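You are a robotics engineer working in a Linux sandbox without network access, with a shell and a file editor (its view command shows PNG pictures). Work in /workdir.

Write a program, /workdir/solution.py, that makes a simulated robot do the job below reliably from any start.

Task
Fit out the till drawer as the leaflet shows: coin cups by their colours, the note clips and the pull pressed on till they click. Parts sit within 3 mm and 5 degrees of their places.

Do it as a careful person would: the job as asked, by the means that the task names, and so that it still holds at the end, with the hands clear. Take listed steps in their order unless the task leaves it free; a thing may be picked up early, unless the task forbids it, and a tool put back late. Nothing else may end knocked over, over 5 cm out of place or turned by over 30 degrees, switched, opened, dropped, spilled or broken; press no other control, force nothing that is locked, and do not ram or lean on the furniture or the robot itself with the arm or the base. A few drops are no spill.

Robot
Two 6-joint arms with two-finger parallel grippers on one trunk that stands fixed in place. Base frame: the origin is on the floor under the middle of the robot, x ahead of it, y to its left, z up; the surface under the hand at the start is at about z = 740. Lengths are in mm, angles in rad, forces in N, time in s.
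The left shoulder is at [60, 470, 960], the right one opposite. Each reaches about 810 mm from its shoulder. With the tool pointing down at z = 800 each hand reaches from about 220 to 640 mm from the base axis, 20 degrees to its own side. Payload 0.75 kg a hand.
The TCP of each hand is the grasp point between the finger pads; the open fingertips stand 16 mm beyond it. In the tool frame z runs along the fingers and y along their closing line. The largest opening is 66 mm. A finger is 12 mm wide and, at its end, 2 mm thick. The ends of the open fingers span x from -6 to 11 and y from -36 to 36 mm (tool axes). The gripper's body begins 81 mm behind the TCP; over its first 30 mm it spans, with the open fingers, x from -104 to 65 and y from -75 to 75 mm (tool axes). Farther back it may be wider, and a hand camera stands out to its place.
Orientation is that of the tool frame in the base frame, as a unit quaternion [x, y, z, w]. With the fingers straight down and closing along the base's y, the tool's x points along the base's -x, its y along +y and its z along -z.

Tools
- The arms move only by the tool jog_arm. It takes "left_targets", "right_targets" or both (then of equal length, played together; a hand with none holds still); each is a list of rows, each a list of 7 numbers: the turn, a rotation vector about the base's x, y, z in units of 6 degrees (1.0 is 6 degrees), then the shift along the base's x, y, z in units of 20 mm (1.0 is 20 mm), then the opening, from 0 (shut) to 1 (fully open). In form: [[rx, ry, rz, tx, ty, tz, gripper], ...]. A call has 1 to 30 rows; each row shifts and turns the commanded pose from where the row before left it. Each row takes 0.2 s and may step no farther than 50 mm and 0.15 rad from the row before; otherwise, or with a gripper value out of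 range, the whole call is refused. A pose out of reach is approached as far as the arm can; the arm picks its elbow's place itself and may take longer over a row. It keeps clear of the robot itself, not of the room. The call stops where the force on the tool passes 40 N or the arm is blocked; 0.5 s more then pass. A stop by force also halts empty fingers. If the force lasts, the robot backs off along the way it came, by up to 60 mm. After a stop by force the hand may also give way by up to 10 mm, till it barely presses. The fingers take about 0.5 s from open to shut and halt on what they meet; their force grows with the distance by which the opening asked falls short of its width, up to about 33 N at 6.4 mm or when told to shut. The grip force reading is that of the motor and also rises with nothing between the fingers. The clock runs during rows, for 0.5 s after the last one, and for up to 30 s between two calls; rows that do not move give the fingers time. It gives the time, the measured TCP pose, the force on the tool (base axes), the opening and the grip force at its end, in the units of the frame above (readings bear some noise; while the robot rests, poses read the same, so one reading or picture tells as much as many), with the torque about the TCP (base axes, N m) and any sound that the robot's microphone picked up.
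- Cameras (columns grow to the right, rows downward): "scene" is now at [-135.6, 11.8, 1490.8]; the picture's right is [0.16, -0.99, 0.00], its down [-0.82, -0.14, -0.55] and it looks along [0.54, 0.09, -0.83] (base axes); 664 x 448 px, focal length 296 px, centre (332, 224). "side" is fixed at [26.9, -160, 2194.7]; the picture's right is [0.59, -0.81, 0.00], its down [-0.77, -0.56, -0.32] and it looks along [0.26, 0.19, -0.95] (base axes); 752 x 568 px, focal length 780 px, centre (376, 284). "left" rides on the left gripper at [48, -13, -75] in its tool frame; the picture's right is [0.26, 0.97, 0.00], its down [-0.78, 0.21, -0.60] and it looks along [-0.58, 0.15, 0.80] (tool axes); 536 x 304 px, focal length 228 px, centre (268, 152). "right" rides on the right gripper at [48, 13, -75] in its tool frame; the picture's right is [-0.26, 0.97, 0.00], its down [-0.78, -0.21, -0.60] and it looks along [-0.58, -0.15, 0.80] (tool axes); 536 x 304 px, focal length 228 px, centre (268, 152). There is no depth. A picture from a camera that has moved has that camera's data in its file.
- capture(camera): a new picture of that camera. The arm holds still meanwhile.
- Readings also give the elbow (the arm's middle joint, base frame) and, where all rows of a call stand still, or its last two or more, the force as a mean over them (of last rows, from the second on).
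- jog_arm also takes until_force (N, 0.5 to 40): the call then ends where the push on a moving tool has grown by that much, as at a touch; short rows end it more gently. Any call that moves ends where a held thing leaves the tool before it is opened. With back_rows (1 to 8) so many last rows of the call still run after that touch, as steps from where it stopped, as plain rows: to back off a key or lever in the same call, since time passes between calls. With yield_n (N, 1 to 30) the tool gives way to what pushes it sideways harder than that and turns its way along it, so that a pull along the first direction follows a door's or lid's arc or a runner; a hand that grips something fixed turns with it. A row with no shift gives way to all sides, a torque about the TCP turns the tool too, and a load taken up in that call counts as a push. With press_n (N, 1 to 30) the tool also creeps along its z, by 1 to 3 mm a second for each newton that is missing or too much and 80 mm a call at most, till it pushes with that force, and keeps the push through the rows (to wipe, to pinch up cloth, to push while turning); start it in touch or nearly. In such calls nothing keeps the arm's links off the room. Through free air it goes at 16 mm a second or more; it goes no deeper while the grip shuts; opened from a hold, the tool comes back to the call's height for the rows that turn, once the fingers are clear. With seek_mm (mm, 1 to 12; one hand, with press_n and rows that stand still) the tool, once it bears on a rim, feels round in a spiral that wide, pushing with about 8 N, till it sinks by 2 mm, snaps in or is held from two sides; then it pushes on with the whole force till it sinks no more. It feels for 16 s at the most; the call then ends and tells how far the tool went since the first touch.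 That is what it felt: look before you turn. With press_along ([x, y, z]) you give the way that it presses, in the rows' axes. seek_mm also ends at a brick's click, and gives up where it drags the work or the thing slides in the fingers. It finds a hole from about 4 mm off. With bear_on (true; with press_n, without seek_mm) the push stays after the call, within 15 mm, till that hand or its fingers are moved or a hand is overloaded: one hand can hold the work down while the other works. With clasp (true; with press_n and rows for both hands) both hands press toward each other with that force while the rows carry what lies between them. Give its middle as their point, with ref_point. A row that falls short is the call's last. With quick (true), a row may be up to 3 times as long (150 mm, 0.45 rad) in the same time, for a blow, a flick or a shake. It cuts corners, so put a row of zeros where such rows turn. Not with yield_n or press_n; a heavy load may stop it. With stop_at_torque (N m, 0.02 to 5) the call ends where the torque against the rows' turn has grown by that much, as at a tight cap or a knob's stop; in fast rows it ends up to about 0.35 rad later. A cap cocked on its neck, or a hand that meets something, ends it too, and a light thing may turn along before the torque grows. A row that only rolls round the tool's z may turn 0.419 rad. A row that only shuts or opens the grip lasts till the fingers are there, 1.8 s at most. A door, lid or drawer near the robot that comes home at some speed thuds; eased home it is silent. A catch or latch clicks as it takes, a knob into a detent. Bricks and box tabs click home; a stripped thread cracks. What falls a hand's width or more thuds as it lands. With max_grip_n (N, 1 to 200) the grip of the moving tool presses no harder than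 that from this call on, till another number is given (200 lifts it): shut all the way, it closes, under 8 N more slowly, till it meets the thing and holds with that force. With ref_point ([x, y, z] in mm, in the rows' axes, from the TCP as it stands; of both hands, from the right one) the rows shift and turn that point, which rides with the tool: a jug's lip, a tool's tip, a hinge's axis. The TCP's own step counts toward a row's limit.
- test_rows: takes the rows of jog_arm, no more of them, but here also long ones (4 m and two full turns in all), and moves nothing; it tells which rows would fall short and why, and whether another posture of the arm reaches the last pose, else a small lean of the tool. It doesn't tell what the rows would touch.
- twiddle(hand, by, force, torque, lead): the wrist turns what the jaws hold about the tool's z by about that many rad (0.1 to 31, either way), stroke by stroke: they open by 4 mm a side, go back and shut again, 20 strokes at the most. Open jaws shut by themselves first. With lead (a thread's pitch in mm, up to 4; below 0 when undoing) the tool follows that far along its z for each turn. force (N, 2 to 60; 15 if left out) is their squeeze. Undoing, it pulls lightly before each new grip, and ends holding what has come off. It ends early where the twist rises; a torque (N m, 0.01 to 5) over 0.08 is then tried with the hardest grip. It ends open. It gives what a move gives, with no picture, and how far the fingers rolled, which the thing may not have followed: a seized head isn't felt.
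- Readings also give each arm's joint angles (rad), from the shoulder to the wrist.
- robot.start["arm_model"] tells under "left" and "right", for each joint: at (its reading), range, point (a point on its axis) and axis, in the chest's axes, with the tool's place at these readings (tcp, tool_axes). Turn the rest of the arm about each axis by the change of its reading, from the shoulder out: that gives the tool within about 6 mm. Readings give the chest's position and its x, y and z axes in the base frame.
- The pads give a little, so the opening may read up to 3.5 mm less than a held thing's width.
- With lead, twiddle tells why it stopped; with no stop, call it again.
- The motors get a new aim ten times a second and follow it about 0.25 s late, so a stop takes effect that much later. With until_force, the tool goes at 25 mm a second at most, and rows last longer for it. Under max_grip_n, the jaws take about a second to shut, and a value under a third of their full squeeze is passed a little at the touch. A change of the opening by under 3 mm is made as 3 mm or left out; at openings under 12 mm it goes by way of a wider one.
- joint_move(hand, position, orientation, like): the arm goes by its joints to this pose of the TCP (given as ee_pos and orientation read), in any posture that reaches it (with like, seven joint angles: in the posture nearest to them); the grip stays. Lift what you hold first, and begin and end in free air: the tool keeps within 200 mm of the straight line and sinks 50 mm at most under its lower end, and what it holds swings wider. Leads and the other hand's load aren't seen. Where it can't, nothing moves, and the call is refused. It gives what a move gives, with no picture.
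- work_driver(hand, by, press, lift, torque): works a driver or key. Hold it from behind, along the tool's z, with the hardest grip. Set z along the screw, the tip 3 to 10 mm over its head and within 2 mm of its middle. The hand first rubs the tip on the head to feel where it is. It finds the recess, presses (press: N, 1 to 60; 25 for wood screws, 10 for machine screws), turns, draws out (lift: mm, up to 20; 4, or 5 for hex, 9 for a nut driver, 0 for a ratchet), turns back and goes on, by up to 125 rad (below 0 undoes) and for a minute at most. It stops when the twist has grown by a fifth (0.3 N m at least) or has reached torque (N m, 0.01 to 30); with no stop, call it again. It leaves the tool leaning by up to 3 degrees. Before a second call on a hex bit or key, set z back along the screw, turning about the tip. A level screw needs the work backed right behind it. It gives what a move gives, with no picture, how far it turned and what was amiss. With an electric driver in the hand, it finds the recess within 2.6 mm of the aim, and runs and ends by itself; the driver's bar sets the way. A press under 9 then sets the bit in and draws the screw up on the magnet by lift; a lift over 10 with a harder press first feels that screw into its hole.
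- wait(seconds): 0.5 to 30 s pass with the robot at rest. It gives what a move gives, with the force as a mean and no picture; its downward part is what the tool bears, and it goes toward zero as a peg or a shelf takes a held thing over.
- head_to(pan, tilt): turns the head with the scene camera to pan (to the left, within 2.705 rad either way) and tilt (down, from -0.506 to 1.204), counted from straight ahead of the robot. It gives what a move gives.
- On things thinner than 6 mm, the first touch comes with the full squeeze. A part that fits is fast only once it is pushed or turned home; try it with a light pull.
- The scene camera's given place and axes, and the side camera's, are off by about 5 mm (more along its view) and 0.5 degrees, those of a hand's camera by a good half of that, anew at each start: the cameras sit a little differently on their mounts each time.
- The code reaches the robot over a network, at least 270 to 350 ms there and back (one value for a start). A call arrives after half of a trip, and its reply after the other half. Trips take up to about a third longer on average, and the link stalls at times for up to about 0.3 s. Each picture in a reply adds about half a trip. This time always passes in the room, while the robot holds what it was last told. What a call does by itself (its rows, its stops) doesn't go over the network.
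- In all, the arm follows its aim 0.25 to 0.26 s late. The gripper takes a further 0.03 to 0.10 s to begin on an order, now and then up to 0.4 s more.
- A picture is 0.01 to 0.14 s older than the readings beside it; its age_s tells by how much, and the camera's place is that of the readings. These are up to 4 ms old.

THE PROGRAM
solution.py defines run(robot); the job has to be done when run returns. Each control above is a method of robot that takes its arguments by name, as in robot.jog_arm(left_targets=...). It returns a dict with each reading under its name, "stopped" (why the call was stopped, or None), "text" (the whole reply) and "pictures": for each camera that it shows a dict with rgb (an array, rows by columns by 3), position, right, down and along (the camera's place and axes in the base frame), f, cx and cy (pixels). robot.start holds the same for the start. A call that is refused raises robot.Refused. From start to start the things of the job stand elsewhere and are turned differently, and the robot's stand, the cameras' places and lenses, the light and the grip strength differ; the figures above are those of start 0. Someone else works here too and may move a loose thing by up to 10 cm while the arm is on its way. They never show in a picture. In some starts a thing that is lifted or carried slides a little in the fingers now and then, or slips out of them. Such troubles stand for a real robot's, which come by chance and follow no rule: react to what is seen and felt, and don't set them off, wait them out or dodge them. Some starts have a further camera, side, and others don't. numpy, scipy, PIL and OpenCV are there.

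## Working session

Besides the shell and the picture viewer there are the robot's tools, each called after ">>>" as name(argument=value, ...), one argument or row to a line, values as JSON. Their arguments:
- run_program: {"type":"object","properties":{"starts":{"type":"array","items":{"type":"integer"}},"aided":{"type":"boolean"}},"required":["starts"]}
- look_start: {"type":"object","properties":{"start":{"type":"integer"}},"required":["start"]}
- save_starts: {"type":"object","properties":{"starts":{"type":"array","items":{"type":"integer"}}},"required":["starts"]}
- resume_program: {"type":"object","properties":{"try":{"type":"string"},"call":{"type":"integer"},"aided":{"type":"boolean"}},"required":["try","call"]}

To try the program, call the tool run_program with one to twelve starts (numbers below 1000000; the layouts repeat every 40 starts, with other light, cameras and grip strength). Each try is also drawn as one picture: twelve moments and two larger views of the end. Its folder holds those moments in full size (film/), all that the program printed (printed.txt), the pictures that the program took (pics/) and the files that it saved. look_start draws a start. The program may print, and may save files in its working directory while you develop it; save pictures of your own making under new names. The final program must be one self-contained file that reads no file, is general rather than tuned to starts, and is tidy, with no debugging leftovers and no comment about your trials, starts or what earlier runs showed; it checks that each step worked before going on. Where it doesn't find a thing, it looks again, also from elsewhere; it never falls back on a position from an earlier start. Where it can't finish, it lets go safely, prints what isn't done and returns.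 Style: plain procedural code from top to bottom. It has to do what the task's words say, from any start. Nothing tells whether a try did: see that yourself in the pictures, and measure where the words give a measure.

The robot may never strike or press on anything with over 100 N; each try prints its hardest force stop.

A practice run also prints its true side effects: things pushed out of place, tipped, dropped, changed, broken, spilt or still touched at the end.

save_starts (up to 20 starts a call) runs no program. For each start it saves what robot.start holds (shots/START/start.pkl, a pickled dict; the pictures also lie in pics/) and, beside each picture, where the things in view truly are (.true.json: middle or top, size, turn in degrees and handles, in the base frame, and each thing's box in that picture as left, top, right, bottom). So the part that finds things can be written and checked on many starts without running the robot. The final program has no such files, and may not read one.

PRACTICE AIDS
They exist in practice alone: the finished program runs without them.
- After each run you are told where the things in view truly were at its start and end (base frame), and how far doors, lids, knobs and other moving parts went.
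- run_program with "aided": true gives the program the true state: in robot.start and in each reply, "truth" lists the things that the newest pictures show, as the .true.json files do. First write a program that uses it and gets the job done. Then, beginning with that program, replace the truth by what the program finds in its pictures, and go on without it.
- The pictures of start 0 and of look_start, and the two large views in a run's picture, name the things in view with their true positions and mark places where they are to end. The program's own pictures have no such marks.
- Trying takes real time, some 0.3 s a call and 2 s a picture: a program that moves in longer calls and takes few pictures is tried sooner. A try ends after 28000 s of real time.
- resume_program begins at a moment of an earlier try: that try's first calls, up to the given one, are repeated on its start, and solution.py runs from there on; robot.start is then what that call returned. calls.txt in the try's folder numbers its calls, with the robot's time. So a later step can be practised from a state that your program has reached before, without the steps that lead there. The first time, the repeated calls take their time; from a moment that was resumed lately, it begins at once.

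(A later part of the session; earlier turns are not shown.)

```bash
cd /workdir; cat src/10_look.py src/11_kinds.py src/12_plan.py src/13_handle.py
```

```text
# ---------------------------------------------------------------- looking for things and at things

def snap(camera):
    reply = world.robot.capture(camera=camera.name)
    shot, arm = reply['pictures'][camera.name], camera.parent
    camera.pic = picture(shot)
    dev_snap(camera, reply)  # dev
    if arm:
        dev_note('    crept', norm(apply(forward(arm.side, arm.q), arm.lens) - shot['position']))  # dev
        arm.q = sharpen(arm.side, arm.q, arm.lens, shot['position'])
        imagine(arm)
    return shot


def good(fit):
    return fit is not None and fit.score > .42 and fit.weakest > .3 and fit.surprise < 40 and fit.count > 16


def leeway(thing):
    """How a thing may have shifted unseen: a spread, and the frame that it is counted in."""
    arm = arm_of(thing)
    if arm:
        return spread_of((7, .2, 7), (.3, 8, .3)), arm.M @ shift(*PAD)
    return thing.kind.leeway, None


def follow(camera, thing):
    """Learns the thing's place from the last picture. True if it is seen, False if it is gone, None if that can't be told."""
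    fit = match(camera, thing)
    if fit is None:
        return None
    dev_fit(camera, thing, fit)  # dev
    if not good(fit) or fit.weakest < .5 or fit.surprise > 20:
        kept = world.cov.copy()
        loosen(thing, *leeway(thing))
        wider = max((match(camera, thing) for _ in range(2)), key=lambda found: good(found) and found.weakest)
        dev_fit(camera, thing, wider, 'wider')  # dev
        if good(wider) and (not good(fit) or wider.weakest > fit.weakest + .08):
            fit = wider
        else:
            world.cov = kept
    if good(fit):
        learn(thing, camera, fit)
        return True
    return False if fit.count > 30 else None


def check_way_round(camera, thing):
    """Weighs the thing's frame against those that look much the same, by the edges in which they differ."""
    exact, leads = spread_of(.05, .02), [np.inf]
    for turn in thing.kind.unlike:
        fits = [match(camera, thing, pose(thing) @ T, exact) for T in (np.eye(4), turn)]
        if None in fits:
            return
        apart = norm(fits[0].edges.pixels[:, None] - fits[1].edges.pixels, axis=2) > 2.5
        leads.append((fits[0].trust - .35)[apart.all(1)].sum() - (fits[1].trust - .35)[apart.all(0)].sum())
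    thing.certainty += min(leads)
    dev_note('  way round', thing.name, np.round(leads[1:], 1), round(thing.certainty, 1))  # dev
    if thing.certainty < 0:
        turn = thing.kind.unlike[np.argmin(leads) - 1]
        change = np.eye(len(world.cov))
        change[thing.slot, thing.slot] = adjoint(inv(turn))
        thing.M, thing.certainty, world.cov = thing.M @ turn, -thing.certainty / 2, change @ world.cov @ change.T


def look(camera, *things):
    """Takes a picture and follows the box and the things in it. Tells whether the last of them is seen."""
    snap(camera)
    arm, seen = camera.parent, None
    if arm and arm.width > 65 and arm.finger_looks < 8:
        arm.finger_looks += 1
        for finger in arm.fingers:
            fit = match(camera, finger)
            dev_fit(camera, finger, fit)  # dev
            if good(fit):
                learn(finger, camera, fit)
    for thing in [world.box] * (world.box.M is not None and all(thing is not world.box for thing in things)) + list(things):
        seen = thing.seen = follow(camera, thing)
        if seen and arm and thing.certainty < 6:
            check_way_round(camera, thing)
    dev_done(camera)  # dev
    return seen


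def detect(camera, things):
    """Looks in the last picture for those of the things whose place isn't known."""
    failed = []
    for thing in things:
        if thing.M is not None or thing.name in failed:
            continue
        kind = thing.kind
        rests = np.array(kind.homes + kind.rests[:None if world.begun else kind.usual])
        score, M = max((judge(camera, thing, M) for M in suggest(camera, kind.shape, rests)), key=lambda found: found[0], default=(0, None))
        dev_note('  detect', camera.name, thing.name, round(score, 2), None if M is None else M[:3, 3].round())  # dev
        if score > (.42 if camera.parent else .36):
            put(thing, None, M, kind.leeway + spread_of((6, 6, 0), (0, 0, 1)))
            thing.certainty, thing.seen = 0, follow(camera, thing)
            if not thing.seen:
                lose(thing)
        if thing.M is None:
            failed.append(thing.name)
    dev_done(camera)  # dev


def view_gain(camera, things):
    """How much a picture would tell about the things."""
    view, gain = inv(pose(camera)), 0
    for thing in things:
        M = view @ pose(thing)
        others = in_line_with(thing.shape, M, bodies_in_view(camera, thing))
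        slope = visible_edges(camera.pic, thing.shape, M, others, view[:3, Z]).slope
        info = slope.T @ slope / (4 + len(slope) / 30) * (len(slope) > 25)
        gain += np.linalg.slogdet(np.eye(6) + info @ (relation(thing, camera)[1] + spread_of(.3, .2)))[1]
    return gain


def views_of(arm, target, distance):
    """Tool frames from which the hand's camera looks down at a point, and their costs; the cheapest first."""
    count = 2500
    turns = rng.uniform(-np.pi, np.pi, (2, count))
    frames = spin(Z, turns[0]) @ spin(Y, np.pi - rng.uniform(0, 1.1, count)) @ spin(Z, turns[1])
    spots = apply(arm.camera.M, rng.uniform([-.4, -.3, 1], [.4, .15, 1], (count, 3)) * rng.uniform(.8, 1.3, (count, 1)) * distance)
    rays = unit(apply(frames, (spots - arm.camera.M[:3, 3])[:, None])[:, 0])
    frames[:, :3, 3] = target - apply(frames, spots[:, None])[:, 0]
    away = np.abs(backward(arm.side, frames) - arm.q).max(1)
    costs = np.where(rays[:, Z] < -.45, .4 * strain(arm, frames) + .7 * away + 2 * rays[:, Z], np.inf)
    best = np.argsort(costs)[:min(120, (costs < np.inf).sum())]
    best = best[rng.random(len(best)) < 25 / (25 + np.arange(len(best)))]
    return frames[best], costs[best]


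def go_and_see(target, things=(), arms=None, distance=170, margin=22):
    """Brings the camera of a free hand to where it sees the most of the things. Gives that camera."""
    choices = []
    for arm in arms or [arm for arm in world.arms if not arm.held]:
        frames, costs = views_of(arm, target, distance)
        if len(frames) == 0:
            continue
        arm.opening, was = 66., arm.opening
        clear = arm_room(arm, backward(arm.side, frames), margin + 1) > margin
        arm.opening = was
        for M, cost in list(zip(frames[clear], costs[clear]))[:14]:
            imagine(arm, M)
            choices.append((cost + arm.parked - view_gain(arm.camera, things), arm, M))
        imagine(arm)
    if not choices:
        if distance > 330:
            raise Trouble('no place to look from')
        return go_and_see(target, things, arms, 1.3 * distance, margin)
    _, arm, M = min(choices, key=lambda choice: choice[0])
    if not other(arm).held:
        park(other(arm))
    arm.opening = 66.
    travel(arm, M)
    return arm.camera


def inspect(thing, *also):
    """Looks at a thing from a good place."""
    camera = go_and_see(apply(pose(thing), thing.shape.middle), [thing], distance=130 + .4 * thing.shape.radius)
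    return look(camera, *also, thing)


def loose_parts():
    return [part for part in world.parts if part.M is not None and part.parent is None]


def search(things):
    """Finds the things whose place isn't known: with the head's camera, then with the hands' all over the table."""
    for arm in world.arms:
        if not arm.held:
            park(arm)
    look(world.scene)
    detect(world.scene, [thing for thing in things if thing.kind.plain])
    missing = {thing.name: thing.kind for thing in things if thing.M is None}
    hints = [suggest(world.scene, kind.shape, np.array(kind.homes + kind.rests)) for kind in missing.values()]
    spots = [frames[k][:3, 3] for k in range(6) for frames in hints if k < len(frames)]
    spots += [np.array([x, y, TABLE]) for y in range(540, -541, -180) for x in (280, 460, 640)]
    visited = []
    for spot in spots:
        if all(thing.M is not None for thing in things):
            return
        if over_table(spot) > 0 and all(norm(spot - known) > 70 for known in visited):
            visited.append(spot)
            camera = go_and_see(spot, distance=230, margin=40)
            review(camera)
            detect(camera, things)


def review(camera):
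    """Takes a picture and checks all the loose parts that it shows."""
    parts = loose_parts()
    look(camera, *parts)
    for part in parts:
        if part.seen is False:
            lose(part)
# ---------------------------------------------------------------- the kinds of things, and how a hand can hold them

PAD = np.array([2.3, 0, 11])


def grasps_on(shape, sites):
    """All ways to pinch a shape. A site is (point between the pads, closing direction, width, cost)."""
    rows = []
    for point, across, width, cost in sites:
        base = shift(*point)
        base[:3, :3] = Rotation.align_vectors([across], [[0, 1, 0]])[0].as_matrix()
        rows += [(base @ spin(Y, lean) @ spin(Z, turn) @ shift(*-PAD), width, cost)
                 for lean in np.arange(0, 360, 15) * DEG for turn in (0, np.pi)]
    frames, widths, costs = map(np.array, zip(*rows))
    clear = np.all([hand_room(arm, frames, widths + 2, [(shape, np.eye(4))], 2, -np.inf) > .5 for arm in world.arms], 0)
    return Record(frames=frames[clear], widths=widths[clear], costs=costs[clear])


def make_kind(name, shape, sites=(), turns=(np.eye(4),), homes=(), alike=(), unlike=(), **more):
    """turns: the ways it can rest on the table, the usual ones first. homes: how it rests in a holder.
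    Turned by a frame in alike it is the same; by one in unlike it only looks much the same."""
    traits = dict(usual=1, plain=True, force=200, leeway=spread_of((6, 6, .5), (.4, .4, min(8, 300 / shape.radius))), apart=None)
    return Record(name=name, shape=shape, grasps=grasps_on(shape, sites) if sites else None, homes=list(homes), unlike=unlike,
                  rests=[resting(shape, turn) for turn in turns], alike=np.array([np.eye(4), *alike]), **{**traits, **more})


def make_kinds():
    ex, ey, ez = np.eye(3)
    upright, half = [np.eye(4)], [spin(axis, np.pi) for axis in (X, Y, Z)]
    flat, aside = ([spin(axis, s * np.pi / 2) for s in (-1, 1)] for axis in (X, Y))

    def board(name, shape, spots, turns, **more):
        _, thick, tall = shape.high - shape.low
        sites = [((x, 0, s * (tall / 2 - 9)), ey, round(thick), (x / 70) ** 2) for x in spots for s in (-1, 1)]
        sites += [((x, 0, 0), ez, tall, 2 + (x / 70) ** 2) for x in spots]
        return make_kind(name, shape, sites, turns, [resting(shape, height=4)], leeway=spread_of((5, 5, 2), (1, 1, 2)), **more)

    walls = [((x, 111, 33), ey, 10, (x / 90) ** 2) for x in (-90, -54, -18, 18, 54, 90)]
    walls += [((x, y, 44), ex, 11, .5 + (y / 70) ** 2) for x in (-146.5, 146.5) for y in (-53, 0, 40, 85)]
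    kinds = [make_kind('box', box_shape(), walls, leeway=spread_of((7, 7, .1), (.03, .03, 2))),
             make_kind('leaflet', leaflet_shape(), leeway=spread_of((8, 8, .5), (4, 4, 3))),
             make_kind('rack', rack_shape()), make_kind('rail', rail_shape()),
             board('long divider', divider_shape(290, SHORT_SLOTS, 1, 'walnut'), (-96, -48, -18, 18, 48, 96), flat,
                   alike=half[2:], unlike=half[:1], usual=0, entry=46),
             board('short divider', divider_shape(208, (-87, -31), -1, 'birch'), (-59, -10, 20, 50, 78), flat,
                   unlike=half, usual=0, entry=34),
             board('front', front_shape(), (-90, -45, 0, 45, 90), upright + flat, alike=half[1:2], unlike=half[2:], entry=46)]
    sites = [((0, 0, z), ey, 49, 0) for z in (14.5, -14.5)] + [((0, 0, 0), ey, 49, 1)] + [((0, 0, z), ex, 32, .5) for z in (13.5, -13.5)]
    kinds += [make_kind(colour + ' cup', cup_shape(colour), sites, upright + [flat[0], aside[0], half[0]], alike=half[2:],
                        unlike=half[:1], entry=40, force=15, plain=colour != 'grey') for colour in ('red', 'yellow', 'grey')]
    sites = [((0, 0, 12.5), ex, 20, .5), ((0, 0, 11.5), ey, 16.4, 0)]
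    sites += [((0, y, z), across, width, 2) for y, z in [(-36, -8.3), (-60, -18.3)] for across, width in [(ex, 16.2), ((0, -.385, .923), 2.7)]]
    kinds.append(make_kind('note clip', clip_shape(), sites, aside + [spin(X, -12.5 * DEG), spin(X, 155 * DEG)], [shift(z=27.3)],
                           usual=2, plain=False, entry=12))
    sites = [((x, -10, z), ey, 10, abs(x) / 10) for x in (-7, 0, 7) for z in (-4.5, 4.5)]
    sites += [((x, -10, 0), ez, 15.6, 2 + abs(x) / 20) for x in (-30, 0, 30)]
    kinds.append(make_kind('pull', pull_shape(), sites, upright + flat[1:], alike=half[1:2], entry=8))
    return {kind.name: kind for kind in kinds}


def list_places():
    """The leaflet's steps: which kind of part goes where in the box."""
    places = [('long divider', shift(0, y, FLOOR + 13)) for y in LONG_SLOTS[::-1]]
    places += [('short divider', shift(x, 6, FLOOR + 13) @ spin(Z, np.pi / 2)) for x in SHORT_SLOTS]
    places += [('front', shift(0, FRONT_SLOT, FLOOR + 23))]
    places += [(colour + ' cup', shift(NOTCHES[k // 2] + (-16.5, 16.5)[k % 2], np.mean(LONG_SLOTS), FLOOR + 20))
               for k, colour in enumerate(3 * ['red'] + 3 * ['yellow'] + 2 * ['grey'])]
    places += [('note clip', shift(x, 111, 36)) for x in NOTCHES]
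    places += [('pull', shift(0, FRONT_SLOT - 13, FLOOR + 23))]
    return [Record(kind=world.kinds[name], M=M, part=None, way=np.eye(3)[Y] if name == 'pull' else -np.eye(3)[Z]) for name, M in places]


def add_thing(kind):
    return add_node(kind.name, None, None, spread_of(0, 0), kind.shape, kind=kind, seen=None, certainty=0, last=None)
# ---------------------------------------------------------------- planning a part's way into the box

PASSING, SETTING_DOWN = 6., 5.
# Balls that fill the hand, as (x, y, z, radius, share of the opening).
BALLS = np.array([(x, s * y, z, r, s / 2) for s in (-1, 1) for x, y, z, r in [(2.6, 2, 10, 7), (2, 6, -4, 12), (0, 11, -24, 19), (0, 15, -52, 28)]]
                 + [(0, y, -96, 36, 0) for y in (-50, 0, 50)] + [(45, 0, -84, 28, 0), (-75, 0, -112, 42, 0), (0, 0, -160, 55, 0)])


def study(kind):
    """Works out which two grasps leave room for each other, and which ones the table allows in each way of resting."""
    grasps = kind.grasps
    centres = apply(grasps.frames, BALLS[:, :3] + (grasps.widths + 14)[:, None, None] * BALLS[:, 4:] * [0, 1, 0]).astype('f4')
    kind.apart = np.ones((len(centres), len(centres)), bool)
    for a, b in np.ndindex(len(BALLS), len(BALLS)):
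        kind.apart &= cdist(centres[:, a], centres[:, b], 'sqeuclidean') > (BALLS[a, 3] + BALLS[b, 3] + 4) ** 2
    frames = [shift(z=TABLE) @ rest @ grasps.frames for rest in kind.rests]
    kind.rest_costs = np.array([np.where((hand_room(world.arms[0], M, grasps.widths + 12, []) > 1.5) & (M[:, Z, Z] < -.45),
                                         4 * (1 + M[:, Z, Z]), np.inf) for M in frames])


def goal_of(place, short=0):
    """The frame in which the part is home, or that far short of it."""
    return pose(world.box) @ shift(*-short * place.way) @ place.M


def placing_costs(arm, place, frames, widths, *but):
    """For each way round that the part may go in, and each grasp."""
    goal, bodies = goal_of(place, 2.5 * place.way[Y]), bodies_on_table(*but)
    return np.array([stance_cost(arm, goal @ turn @ frames, widths + 4, bodies) for turn in place.kind.alike])


def onward_costs(place):
    """For each arm and grasp: the cost of getting the part home from there, with changes of grip where they help."""
    kind, grasps = place.kind, place.kind.grasps
    if kind.apart is None:
        study(kind)
    firm = grasps.costs < 2
    costs = np.full((2, len(firm)), np.inf)
    costs[:, firm] = [placing_costs(arm, place, grasps.frames[firm], grasps.widths[firm]).min(0) for arm in world.arms]
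    for _ in range(3):
        taking = costs + grasps.costs
        passed = np.where(kind.apart, taking[::-1, None], np.inf).min(2)
        rested = (kind.rest_costs + (kind.rest_costs + taking.min(0)).min(1, keepdims=True)).min(0)
        costs = np.minimum(costs, np.minimum(PASSING + passed, SETTING_DOWN + rested))
    return costs


def best_pick(parts, onward, whim=0):
    """The part, arm, grasp and opening to begin with."""
    choices = []
    for part in parts:
        grasps, bodies = part.kind.grasps, bodies_on_table(part)
        for arm, ahead in zip(world.arms, onward):
            able = np.flatnonzero(ahead < np.inf)
            for extra, fee in [(13, 0), (5, 2)] if len(able) else []:
                costs = stance_cost(arm, pose(part) @ grasps.frames[able], np.minimum(grasps.widths[able] + extra, 66), bodies)
                costs += (grasps.costs + ahead)[able] + fee + whim * rng.random(len(able))
                choices.append((costs.min(), part, arm, able[costs.argmin()], extra))
    cost, *choice = min(choices, key=lambda choice: choice[0], default=[np.inf])
    dev_note('pick cost', cost, [c.name for c in choice[:2]], choice[2:])  # dev
    if cost == np.inf:
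        raise Trouble('no way to take a %s and get it to its place' % parts[0].name)
    return choice


def meeting(giver, grasp, width):
    """A tool frame for the giver at which the other hand can come and take the part by the grasp; or None."""
    taker, count = other(giver), 6000
    frames = np.tile(np.eye(4), (count, 1, 1))
    frames[:, :3, :3] = Rotation.from_quat(rng.normal(size=(count, 4))).as_matrix()
    frames[:, :3, 3] = rng.uniform([260, -130, 860], [480, 130, 1030], (count, 3))
    takes, back = frames @ giver.held.M @ grasp, shift(z=-55)
    costs = sum(strain(arm, M) + strain(arm, M @ back) for arm, M in [(giver, frames), (taker, takes)]) + frames[:, Z, 3] / 100
    found, taker.opening, was = None, min(width + 20, 66), taker.opening
    for k in np.argsort(costs)[:min(12, (costs < np.inf).sum())]:
        imagine(taker, parking(taker))
        if arm_room(giver, backward(giver.side, frames[k:k + 1]), 30)[0] > 25:
            imagine(giver, frames[k])
            rooms = arm_room(taker, backward(taker.side, np.array([takes[k] @ back, takes[k]])), 30)
            if rooms[0] > 8 and rooms[1] > 1.5:
                found = frames[k]
                break
    taker.opening = was
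    for arm in world.arms:
        imagine(arm)
    return found


def free_spot(arm, rest, next_arm, next_grasp, next_width, keep_off=()):
    """A frame at which the held part can be set down in the given way and then be taken by the next grasp; or None."""
    part, count = arm.held, 3000
    frames = standing_at(rng.uniform([190, -600, -np.pi], [720, 600, np.pi], (count, 3))) @ rest
    tools, nexts = frames @ inv(part.M), frames @ next_grasp
    costs = strain(arm, tools) + strain(next_arm, nexts) + norm(tools[:, :3, 3] - arm.M[:3, 3], axis=1) / 400
    costs[over_table(frames[:, :3, 3]) < part.shape.radius + 15] = np.inf
    best = np.argsort(costs)[:min(400, (costs < np.inf).sum())]
    bodies = bodies_on_table() + list(keep_off)
    room = room_around(apply(shift(z=7) @ frames[best], part.shape.skin), bodies + [(world.box.shape, pose(world.box))], 25, -np.inf)
    best = best[room.min(1, initial=25) > 6][:50]
    costs = (stance_cost(arm, tools[best], part.width + 12, bodies) + stance_cost(next_arm, nexts[best], next_width + 13, bodies)
             + costs[best] / 2 + in_box(frames[best, :3, 3]))
    return frames[best[costs.argmin()]] if costs.min(initial=np.inf) < np.inf else None
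# ---------------------------------------------------------------- taking, passing and setting down

def close_on(arm, part, index):
    """Shuts the fingers on the part. The pads centre it and turn it square to themselves."""
    grasp, width = part.kind.grasps.frames[index], part.kind.grasps.widths[index]
    set_fingers(arm, 0, max_grip_n=part.kind.force)
    dev_note('closed', arm.name, part.name, width, arm.width)  # dev
    if not width - 5.5 < arm.width < width + 2.5:
        set_fingers(arm, width + 14)
        raise Trouble('the fingers did not close on the %s as they should' % part.name)
    M = inv(arm.M) @ pose(part)
    across, pinch = (M @ grasp)[:3, Y], apply(M @ grasp, PAD)
    square = frame_of(np.r_[0, 0, 0, np.cross(across, [0, 1, 0])])
    M = shift(*pinch * [1, 0, 1]) @ square @ shift(*-pinch) @ M
    if part.parent is not None and part.parent.side:
        part.parent.held = None
    put(part, arm, arm.M @ M, spread_of((1, .15, 1), (.25, 1.5, .15)), arm.M @ shift(*PAD))
    arm.held, part.width, part.grasp = part, arm.width, index


def let_go(arm, extra=10):
    """Opens the fingers; the part stays where it is."""
    part, arm.held = arm.held, None
    put(part, None, pose(part), spread_of((1.5, 1.5, 1), (1, 1, 1.5)))
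    set_fingers(arm, part.kind.grasps.widths[part.grasp] + extra)


def take(part, arm, index, extra):
    """Comes down on a part that rests, and grips it."""
    grasp, width = part.kind.grasps.frames[index], part.kind.grasps.widths[index]
    park(other(arm))
    arm.opening, expected = 66., pose(part)
    travel(arm, shift(z=HOVER) @ expected @ grasp)
    loosen(part, part.kind.leeway / 16)
    seen = look(arm.camera, part)
    if not seen or (part.kind.unlike and part.certainty < 3):
        if not inspect(part):
            lose(part)
            raise Trouble('the %s is not where it was' % part.name)
        part.certainty = max(part.certainty, 0) + 1
        return False
    if np.abs(apply(pose(part), part.shape.corners) - apply(expected, part.shape.corners)).max() > 12:
        return False
    arm.opening = min(width + extra, 66)
    slide(arm, shift(z=30) @ pose(part) @ grasp, 15)
    if look(arm.camera, part) is False:
        lift(arm, 40)
        return False
    slide(arm, shift(z=9) @ pose(part) @ grasp, 10)
    slide(arm, pose(part) @ grasp, 5)
    if norm(gap(arm.M, pose(part) @ grasp)[:3]) > 4:
        lift(arm)
        raise Trouble('the fingers met something on the way to the %s' % part.name)
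    try:
        close_on(arm, part, index)
    except Trouble:
        lift(arm)
        loosen(part, part.kind.leeway)
        raise
    return True


def check_held(arm):
    """Looks how the part lies in the fingers."""
    part = arm.held
    loosen(part, spread_of((1.5, 0, 1.5), (0, 1.5, 0)), arm.M @ shift(*PAD))
    return look(arm.camera, part)


def pass_on(giver, index, M):
    """The other hand takes the part by the given grasp, with the giver's tool at frame M."""
    taker, part = other(giver), giver.held
    grasp, width = part.kind.grasps.frames[index], part.kind.grasps.widths[index]
    park(taker)
    travel(giver, M)
    check_held(giver)
    taker.opening = min(width + 20, 66)
    travel(taker, pose(part) @ grasp @ shift(z=-55))
    look(taker.camera, part)
    slide(taker, pose(part) @ grasp @ shift(z=-25))
    look(taker.camera, part)
    slide(taker, pose(part) @ grasp @ shift(z=-7), 8)
    slide(taker, pose(part) @ grasp, 5)
    given = part.kind.grasps.widths[part.grasp]
    try:
        close_on(taker, part, index)
    except Trouble:
        slide(taker, taker.M @ shift(z=-55))
        raise
    set_fingers(giver, given + 16)
    slide(giver, giver.M @ shift(z=-55))
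    park(giver)


def set_down(arm, M):
    """Sets the held part down so that it rests at frame M."""
    part = arm.held
    park(other(arm))
    box_was = pose(world.box)
    travel(arm, shift(z=HOVER) @ M @ inv(part.M))
    check_held(arm)
    if in_box(M[:3, 3]):
        M = pose(world.box) @ inv(box_was) @ M
    slide(arm, shift(z=8) @ M @ inv(part.M))
    slide(arm, shift(z=-1.5) @ M @ inv(part.M), 4, touching=True)
    let_go(arm)
    lift(arm)


def change_grip(arm, onward, limit):
    """Passes the held part on or sets it down, if that leads home at a cost under the limit."""
    part, kind, grasps = arm.held, arm.held.kind, arm.held.kind.grasps
    taking = onward + grasps.costs
    passing = np.where(kind.apart[part.grasp], PASSING + taking[int(arm is world.arms[0])], np.inf)
    setting = SETTING_DOWN + (kind.rest_costs + kind.rest_costs[:, [part.grasp]])[:, None] + taking
    options = [(passing[k], k, None, None) for k in np.argsort(passing)[:10]]
    options += [(setting[r, a, k], k, kind.rests[r], world.arms[a])
                for r, a, k in zip(*np.unravel_index(np.argsort(setting, None)[:8], setting.shape))]
    for cost, index, rest, next_arm in sorted(options, key=lambda option: option[0]):
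        if cost >= limit:
            break
        if rest is None:
            M = meeting(arm, grasps.frames[index], grasps.widths[index])
        else:
            M = free_spot(arm, rest, next_arm, grasps.frames[index], grasps.widths[index])
        dev_note('change', cost, index, rest is None, M is not None)  # dev
        if M is not None:
            pass_on(arm, index, M) if rest is None else set_down(arm, M)
            return True
    return False
```

```bash
cd /workdir; cat src/14_seat.py src/15_job.py dev/hooks.py dev/build.py dev/ov.py dev/lib.py; ls runs
```

```text
# ---------------------------------------------------------------- seating a part

def side_doubt(part, place):
    """How unsure, at the worst corner and across the way in, the part's place is against the box."""
    spread, across = relation(part, world.box)[1], np.eye(3) - np.outer(place.way, place.way)
    across = across @ place.M[:3, :3]
    corners = [part.shape.low, part.shape.high]
    return max(np.linalg.eigvalsh(J @ spread @ J.T)[-1] for J in (across @ adjoint(shift(*-c))[:3] for c in corners)) ** .5


def miss(part, goal):
    """How far the part's corners are from where they belong, in the box's axes."""
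    corners = part.shape.corners.reshape(-1, 3)
    return (apply(pose(part), corners) - apply(goal, corners)) @ pose(world.box)[:3, :3]


def seat(arm, place, turn):
    part, entry = arm.held, place.kind.entry

    def tool(short):
        return goal_of(place, short) @ turn @ inv(part.M)

    def height():
        return (apply(tool(0), PAD) - apply(arm.M, PAD)) @ pose(world.box)[:3, :3] @ place.way

    park(other(arm))
    travel(arm, shift(z=max(HOVER + (entry + 14) * place.way[Z], 15)) @ tool(entry + 14))
    loosen(world.box, spread_of((.5, .5, 0), (0, 0, .1)))
    check_held(arm)
    slide(arm, tool(entry + 12), 8)
    look(arm.camera, part)
    for _ in range(3):
        dev_note('doubt', side_doubt(part, place))  # dev
        if side_doubt(part, place) < .5 and part.seen and world.box.seen:
            break
        inspect(part)
    across = 1 - np.abs(place.way)
    for short in (7, 4, 3, 2.5, 2):
        slide(arm, tool(entry + short), 3)
        off = np.abs(miss(part, goal_of(place, entry + short) @ turn) * across).max()
        dev_note('aim', short, off)  # dev
        if short < 5 and off < .5:
            break
    dev_truth('before')  # dev
    stuck, now = 0, height()
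    while now > 1 and stuck < 6:
        depth = max(now - 10, -5)
        slide(arm, tool(depth), 4, touching=True)
        was, now = now, height()
        dev_note('push', depth, now)  # dev
        if now > 1 and was - now < 2:
            stuck += 1
            turns = np.arange(1, 13) * 2 * np.pi / 6
            offsets = np.c_[np.cos(turns), np.sin(turns), np.sin(turns)] * across * .6 * stuck
            frames = [shift(*pose(world.box)[:3, :3] @ offset) @ tool(now - 5) for offset in [*offsets, np.zeros(3)]]
            jog(arm, backward(arm.side, np.array(frames)), touching=True)
            now = height()
            dev_note('wiggle', stuck, now)  # dev
    loosen(world.box, spread_of((1, 1, 0), (0, 0, .3)))
    slide(arm, tool(now - 1), 4, touching=True)
    let_go(arm, 5)
    lift(arm, 12)
    lift(arm, HOVER - 12)
    set_fingers(arm, 66)
    look(arm.camera, part)
    off = miss(part, goal_of(place) @ turn)
    dev_note('RESULT', part.name, part.seen, off.min(0), off.max(0))  # dev
    dev_truth('after')  # dev
    put(part, world.box, pose(part), spread_of(.5, .3))
    place.part = part
# ---------------------------------------------------------------- the job

def set_up(robot):
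    world.robot, world.clicks, world.begun = robot, 0, False
    world.upper_arm = solid([block(-30, 85, -35, 35, -20, 330)], 'black', 14)
    world.forearm = solid([block(-30, 30, -35, 35, -30, 320)], 'black', 10)
    world.arms = [add_arm('left', 1, robot.start), add_arm('right', -1, robot.start)]
    add_node('platform', None, np.eye(4), spread_of(0, 0), solid([block(-300, 160, -650, 650, 700, 835)], 'black', 40))
    world.kinds = make_kinds()
    world.places = list_places()
    world.box, *world.fixtures = (add_thing(world.kinds[name]) for name in ('box', 'leaflet', 'rack', 'rail'))
    world.parts = [add_thing(place.kind) for place in world.places]
    for arm in world.arms:
        joint_move(arm, parking(arm))
        arm.parked, arm.finger_looks = True, 0
    robot.head_to(pan=.05, tilt=.93)
    world.scene = add_node('scene', None, np.eye(4), spread_of((5, 5, 8), .5))
    world.scene.M = camera_frame(snap(world.scene))


def survey():
    """Finds the things, and learns the errors of joints and cameras from looks at the box."""
    outline_table(world.scene)
    detect(world.scene, [world.box, *world.fixtures, *(part for part in world.parts if part.kind.plain)])
    if world.box.M is None:
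        raise Trouble('the box was not found')
    for arm in world.arms:
        look(arm.camera)
        for distance in (280, 240, 200, 180, 180, 180):
            go_and_see(pose(world.box)[:3, 3] + [*rng.normal(size=2) * 30, 25], [world.box], [arm], distance, distance / 5)
            look(arm.camera, world.box)
        dev_note('offsets', arm.name, arm.offset / DEG, np.sqrt(np.diag(world.cov)[arm.slot]) / DEG)  # dev
    search(world.parts)
    world.begun = True


def fit(place):
    """Gets a part of the right kind into the place."""
    for attempt in range(14):
        try:
            onward = onward_costs(place)
            arm = next((arm for arm in world.arms if arm.held), None)
            if arm is None:
                parts = [part for part in world.parts if part.kind is place.kind and part.parent is None]
                if all(part.M is None for part in parts):
                    search(parts)
                part, arm, index, extra = best_pick([part for part in parts if part.M is not None], onward, attempt // 3)
                if not take(part, arm, index, extra):
                    continue
                lift(arm)
            part = arm.held
            costs = placing_costs(arm, place, inv(part.M)[None], part.kind.grasps.widths[[part.grasp]])[:, 0]
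            costs += np.inf if part.kind.grasps.costs[part.grasp] >= 2 else 0
            dev_note('direct', costs)  # dev
            if change_grip(arm, onward, costs.min() - 2):
                continue
            if costs.min() == np.inf:
                raise Trouble('no way to bring the %s to its place' % part.name)
            seat(arm, place, place.kind.alike[costs.argmin()])
            return
        except Trouble as trouble:
            print('%s: %s' % (place.kind.name, trouble))
            dev_note('TROUBLE', trouble)  # dev


def run(robot):
    robot = dev_robot(robot)  # dev
    if not dev_resume(robot):  # dev
        set_up(robot)
        survey()
    for k, place in enumerate(world.places):
        if place.part is None and dev_step(k):
            fit(place)
    for arm in world.arms:
        park(arm)
# ---- dev hooks (not in the final program)
import os, pickle, time, sys, glob, json, traceback
np.set_printoptions(precision=2, suppress=True, linewidth=170)
DEV = Record(calls=0, t=0., out=None, pics=[], jogs=[], last=None, truth=None, n=0, t0=time.time())
def dev_note(*a):
    if DEV.out is None: DEV.out = open('trace.txt', 'w')
    print('%d %.0f' % (DEV.calls, DEV.t), *[round(float(x), 2) if isinstance(x, (float, np.floating)) else x for x in a], file=DEV.out, flush=True)
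def dev_robot(robot):
    def wrap(name):
        def call(**kw):
            r = getattr(robot, name)(**kw); DEV.calls += 1; DEV.t = r.get('time_s', DEV.t); DEV.last = r
            odd = {k: v for k, v in r.items() if v is not None and k not in robot.start and k not in ('truth', 'taken') and 'joints allow' not in k}
            if odd or r.get('stopped'): dev_note('  reply', name, r.get('stopped'), odd)
            return r
        return call
    return Record(start=robot.start, Refused=robot.Refused, **{n: wrap(n) for n in ('jog_arm', 'capture', 'joint_move', 'head_to', 'wait')})
def dev_reply(arm, rows, reply): pass
def dev_jog(arm, touching):
    r = DEV.last
    with open('jogs.pkl', 'ab') as f: pickle.dump(dict(call=DEV.calls, side=arm.side, aim=arm.aim, want=arm.want, q=arm.q, way=arm.way, sag=arm.sag, touching=touching, synced=arm.synced, held=arm.held and arm.held.name, F=np.r_[r[arm.name + '_wrist_force'], r[arm.name + '_wrist_torque']]), f)
def dev_snap(camera, reply):
    DEV.n += 1; DEV.shot = reply['pictures'][camera.name]; DEV.truth = reply.get('truth'); os.makedirs('v', exist_ok=True)
    cv2.imwrite('v/%d.png' % DEV.calls, np.asarray(DEV.shot['rgb'])[..., 2::-1]); DEV.piccall = DEV.calls
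def dev_done(camera):
    with open('views.pkl', 'ab') as f:
        pickle.dump(dict(call=DEV.piccall, cam=camera.name, C=pose(camera), f=DEV.shot['f'], cx=DEV.shot['cx'], cy=DEV.shot['cy'], truth=DEV.truth,
                         bodies=[(n.name + ('%d' % (n.M[1, 3] > 0 or n is n.parent.fingers[1]) if 'finger' in n.name else ''), pose(n)) for n in world.nodes if n.shape is not None and n.M is not None]), f)
def dev_fit(camera, thing, f, tag=''):
    if f is not None: dev_note('    fit', camera.name[0], thing.name, tag, 'n%d s%.2f w%.2f u%.0f' % (f.count, f.score, f.weakest, f.surprise), 'd%.1f' % norm(f.twist[:3]), '' if good(f) else 'BAD')
def dev_truth(tag):
    if not DEV.truth: return
    for t in DEV.truth:
        c = [n for n in [world.box] + world.parts if n.M is not None and n.name.split()[-1] == t['name'].split()[-1]]
        if not c: continue
        d = [apply(pose(n), np.array([0, 0, 27.]) if n is world.box else np.zeros(3)) - t['centre'] for n in c]; k = np.argmin(norm(d, axis=1))
        if c[k] is world.box or c[k].parent is not None or in_box(pose(c[k])[:3, 3]): dev_note('    truth', tag, t['name'], d[k].round(1), t['yaw'], t['tilt'])
CFG = json.load(open('/workdir/dev/cfg.json'))
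def dev_step(k):
    steps = CFG.get('steps')
    if steps is not None and k not in steps: return False
    dev_note('STEP', k, world.places[k].kind.name, 'cpu %.0f' % time.process_time(), 'real %.0f' % (time.time() - DEV.t0))
    robot, world.robot = world.robot, None
    for n in world.nodes:
        if hasattr(n, 'pic'): n.pic = Record(f=n.pic.f, size=n.pic.size, centre=n.pic.centre)
    with open('ck_%d.pkl' % DEV.calls, 'wb') as f: pickle.dump((DEV.calls, DEV.t, world), f)
    open('ck_%d_%.1f.t' % (DEV.calls, DEV.t), 'w'); world.robot = robot
    return True
def dev_resume(robot):
    if robot.start['time_s'] < 1: return False
    src = CFG['resume']
    DEV.calls, DEV.t, w = pickle.load(open('/workdir/runs/%s/ck_%d.pkl' % tuple(src), 'rb'))
    vars(world).update(vars(w)); world.robot = robot
    if CFG.get('rekind'):
        for name, kind in make_kinds().items(): vars(world.kinds[name]).update(vars(kind))
        for n in [world.box] + world.parts: n.shape = n.kind.shape
    return True
import glob,sys,re,json
src='\n\n'.join(open(f).read() for f in sorted(glob.glob('/workdir/src/[0-9]*.py')))
if 'final' in sys.argv:
    src='\n'.join(l for l in src.split('\n') if not l.endswith('# dev'))
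else:
    src="import os; os.environ['OMP_NUM_THREADS']=os.environ['OPENBLAS_NUM_THREADS']='1'\n"+src+'\n\n'+open('/workdir/dev/hooks.py').read()
    json.dump(json.loads(sys.argv[1]) if len(sys.argv)>1 else {},open('/workdir/dev/cfg.json','w'))
open('/workdir/solution.py','w').write(src); compile(src,'s','exec'); print(src.count('\n'),'lines')
"""ov.py RUN cols scale call...  : overlays of the believed world on the pictures"""
from lib import *
def loadall(f):
    out=[]
    with open(f,'rb') as h:
        while True:
            try: out.append(pickle.load(h))
            except EOFError: return out
def shapes():
    S={'box':box_shape(),'leaflet':leaflet_shape(),'rack':rack_shape(),'rail':rail_shape(),'long divider':divider_shape(290,SHORT_SLOTS,1,'walnut'),'short divider':divider_shape(208,(-87,-31),-1,'birch'),'front':front_shape(),'note clip':clip_shape(),'pull':pull_shape()}
    for c in('red','yellow','grey'): S[c+' cup']=cup_shape(c)
    for h,s in(('left',1),('right',-1)): S[h]=hand_shape(s); S[h+' finger0']=finger_shape(-1); S[h+' finger1']=finger_shape(1)
    return S
def loadview(run,call):
    v=[v for v in loadall(f'/workdir/runs/{run}/views.pkl') if v['call']==call][-1]; v['rgb']=cv2.imread(f'/workdir/runs/{run}/v/{call}.png')[...,::-1]; return v
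if __name__=='__main__':
    run=glob.glob('/workdir/runs/'+sys.argv[1]+'*')[0].split('/')[-1]; S=shapes(); ims=[]
    for a in sys.argv[4:]:
        raw=a.endswith('r'); a=a.rstrip('r').split(':'); v=loadview(run,int(a[0])); pic=picture(v)
        B=[(S[n],inv(v['C'])@M) for n,M in v['bodies'] if n in S and n!=v['cam']]; sc=2 if len(a)==1 else 4
        im=overlay(pic,B,show=[] if raw else None,scale=sc)
        if len(a)>1: x,y=int(a[1]),int(a[2]); im=np.ascontiguousarray(im[y*4:y*4+608,x*4:x*4+1072])
        cv2.putText(im,a[0]+v['cam'][0],(5,28),0,1,(0,255,0),2); ims.append(im)
    mont(ims,int(sys.argv[2]),float(sys.argv[3]))
"""loads src/*.py into this namespace, plus drawing helpers"""
import os; os.environ['OMP_NUM_THREADS']=os.environ['OPENBLAS_NUM_THREADS']='1'
import glob,pickle,time,sys
for _f in sorted(glob.glob('/workdir/src/[0-9]*.py')): exec(compile(open(_f).read(),_f,'exec'))
np.set_printoptions(precision=2,suppress=True,linewidth=170)
from mont import mont
def overlay(pic,bodies,show=None,scale=2,gamma=.7,up=np.array([0,0,-1.])):
    im=cv2.resize((np.clip(pic.rgb/np.percentile(pic.rgb,98),0,1)**gamma*255).astype('u1'),None,fx=scale,fy=scale,interpolation=cv2.INTER_CUBIC)
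    sc=stage(pic,bodies,up)
    for k,(s,M) in enumerate(bodies):
        if show is not None and k not in show: continue
        P=apply(M,s.points); ok=P[:,2]>15; uv=project(pic,P); ok&=(uv>0).all(1)&(uv<pic.size).all(1)
        if not ok.any(): continue
        P=P[ok]; tn=s.tangents[ok]@M[:3,:3].T; v=trace(pic,sc,uv[ok])[0]>P[:,2]-.3
        for a,b in zip(project(pic,(P-.45*tn)[v]),project(pic,(P+.45*tn)[v])):
            cv2.line(im,tuple((((a+.5)*scale-.5)*16).astype(int).tolist()),tuple((((b+.5)*scale-.5)*16).astype(int).tolist()),(255,0,255),1,cv2.LINE_AA,4)
    return im
def campose(p):
    M=shift(*p['position']); M[:3,:3]=Rotation.from_matrix(np.array([p['right'],p['down'],p['along']]).T).as_matrix(); return M
def mount0(s):
    r=np.array([.256*s,.9667,0]); a=np.array([-.577,.1528*s,.8022]); M=shift(48,-13.3*s,-74.2); M[:3,:3]=Rotation.from_matrix(np.array([r,np.cross(a,r),a]).T).as_matrix(); return M
def shapefit(build,b,free,colour,groups,iters=5,step=2.5,wide=2.,lim=2.):
    """groups: list of dict(views=[dict(pic,M (camera<-group frame),arg,others)], G (group frame->shape, refined), S prior cov)"""
    b=dict(b)
    for it in range(iters):
        cache={}; H=np.eye(len(free))*.02; g=np.zeros(len(free)); sc=[]; keep=[]
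        for gr in groups:
            gr.setdefault('t',np.zeros(6)); A=inv(gr['S']); ga=-A@gr['t']; B=np.zeros((6,len(free)))
            for v in gr['views']:
                arg=v.get('arg')
                if arg not in cache:
                    mk=lambda b:build(b) if arg is None else build(b,arg)
                    P0=mk(b); S=solid(P0,colour,step); rows=edge_samples(P0,step)
                    pts=lambda P:np.array([P[k][i]+(P[k][j]-P[k][i])*t for k,i,j,t in rows])
                    base=pts(P0); from scipy.spatial import cKDTree; ix=cKDTree(base).query(S.points)[1]
                    cache[arg]=S,np.stack([(pts(mk({**b,k:b[k]+.01}))-base)[ix]/.01 for k in free],2)
                S,dP=cache[arg]; M=v['M']@gr['G']@frame_of(gr['t']); v['body']=(S,M); up=v.get('up',np.array([0,0,-1.]))
                if 'own' in v:
                    f=fit_edges(v['pic'],S,M,v['own'],v.get('others',[]),up)
                    if f is None: continue
                    M=M@frame_of(f.twist); v['body']=(S,M)
                e=visible_edges(v['pic'],S,M,v.get('others',[]),up)
                if len(e.index)<10: continue
                s=max(.8,wide*.6**it); off,st=edge_peaks(v['pic'],e,int(3*s+2))
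                w=st*np.exp(-.5*(off/s)**2); W=w.sum(1); y=(w*off).sum(1)/(W+1e-12); W=W/(W+.15); sc.append(W.mean()); v['score']=W.mean(); W=W/(2+len(W)/60)
                Js=np.einsum('ni,nik->nk',e.slope[:,:3],dP[e.index]); J=e.slope; Wm=np.diag(W)
                if 'own' in v:
                    y=y+J@f.twist; Wm=Wm-Wm@J@inv(J.T@Wm@J+inv(v['own']))@J.T@Wm
                A=A+J.T@Wm@J; ga+=J.T@Wm@y; B+=J.T@Wm@Js; H+=Js.T@Wm@Js; g+=Js.T@Wm@y
            H-=B.T@inv(A)@B; g-=B.T@inv(A)@ga; keep.append((gr,A,ga,B))
        d=np.clip(np.linalg.solve(H,g),-lim,lim)
        for gr,A,ga,B in keep: gr['t']=gr['t']+np.linalg.solve(A,ga-B@d)
        for k,x in zip(free,d): b[k]=round(b[k]+float(x),2)
    print(np.percentile(sc,[10,50,90]),' '.join(f'{k}={b[k]}±{s:.1f}' for k,s in zip(free,np.sqrt(np.diag(inv(H))))))
    return b
def SD(*a): return np.diag(np.array(a,float)*[1,1,1,DEG,DEG,DEG])**2
def setup0(start):
    world.nodes=[]; world.cov=np.zeros((0,0))
    world.upper_arm=solid([block(-30,85,-35,35,-20,330)],'black',12); world.forearm=solid([block(-30,30,-35,35,-30,320)],'black',12)
    world.arms=[add_arm('left',1,start),add_arm('right',-1,start)]
    return {a.name:a for a in world.arms}
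def fake_start(L):
    st=dict(next(p for p in L if 'left_ee_pos' in p['state'])['state']); st['pictures']={}
    for h,s in(('left',1),('right',-1)):
        C=forward(s,read_joints(st,h,s))@mount0(s); st['pictures'][h]=dict(position=C[:3,3],right=C[:3,0],down=C[:3,1],along=C[:3,2])
    return st
def truthpose(t): return shift(*t['centre'])@spin(Z,t['yaw']*DEG)
003_start2
004_start0
005_start21
006_start14
006_start20
007_start3
007_start4
007_start5
007_start7
008_start3
008_start61
009_start42
009_start50
009_start55
009_start56
009_start58
009_start64
009_start66
009_start73
010_start41
011_start41
012_start41
013_start41
014_start41
```

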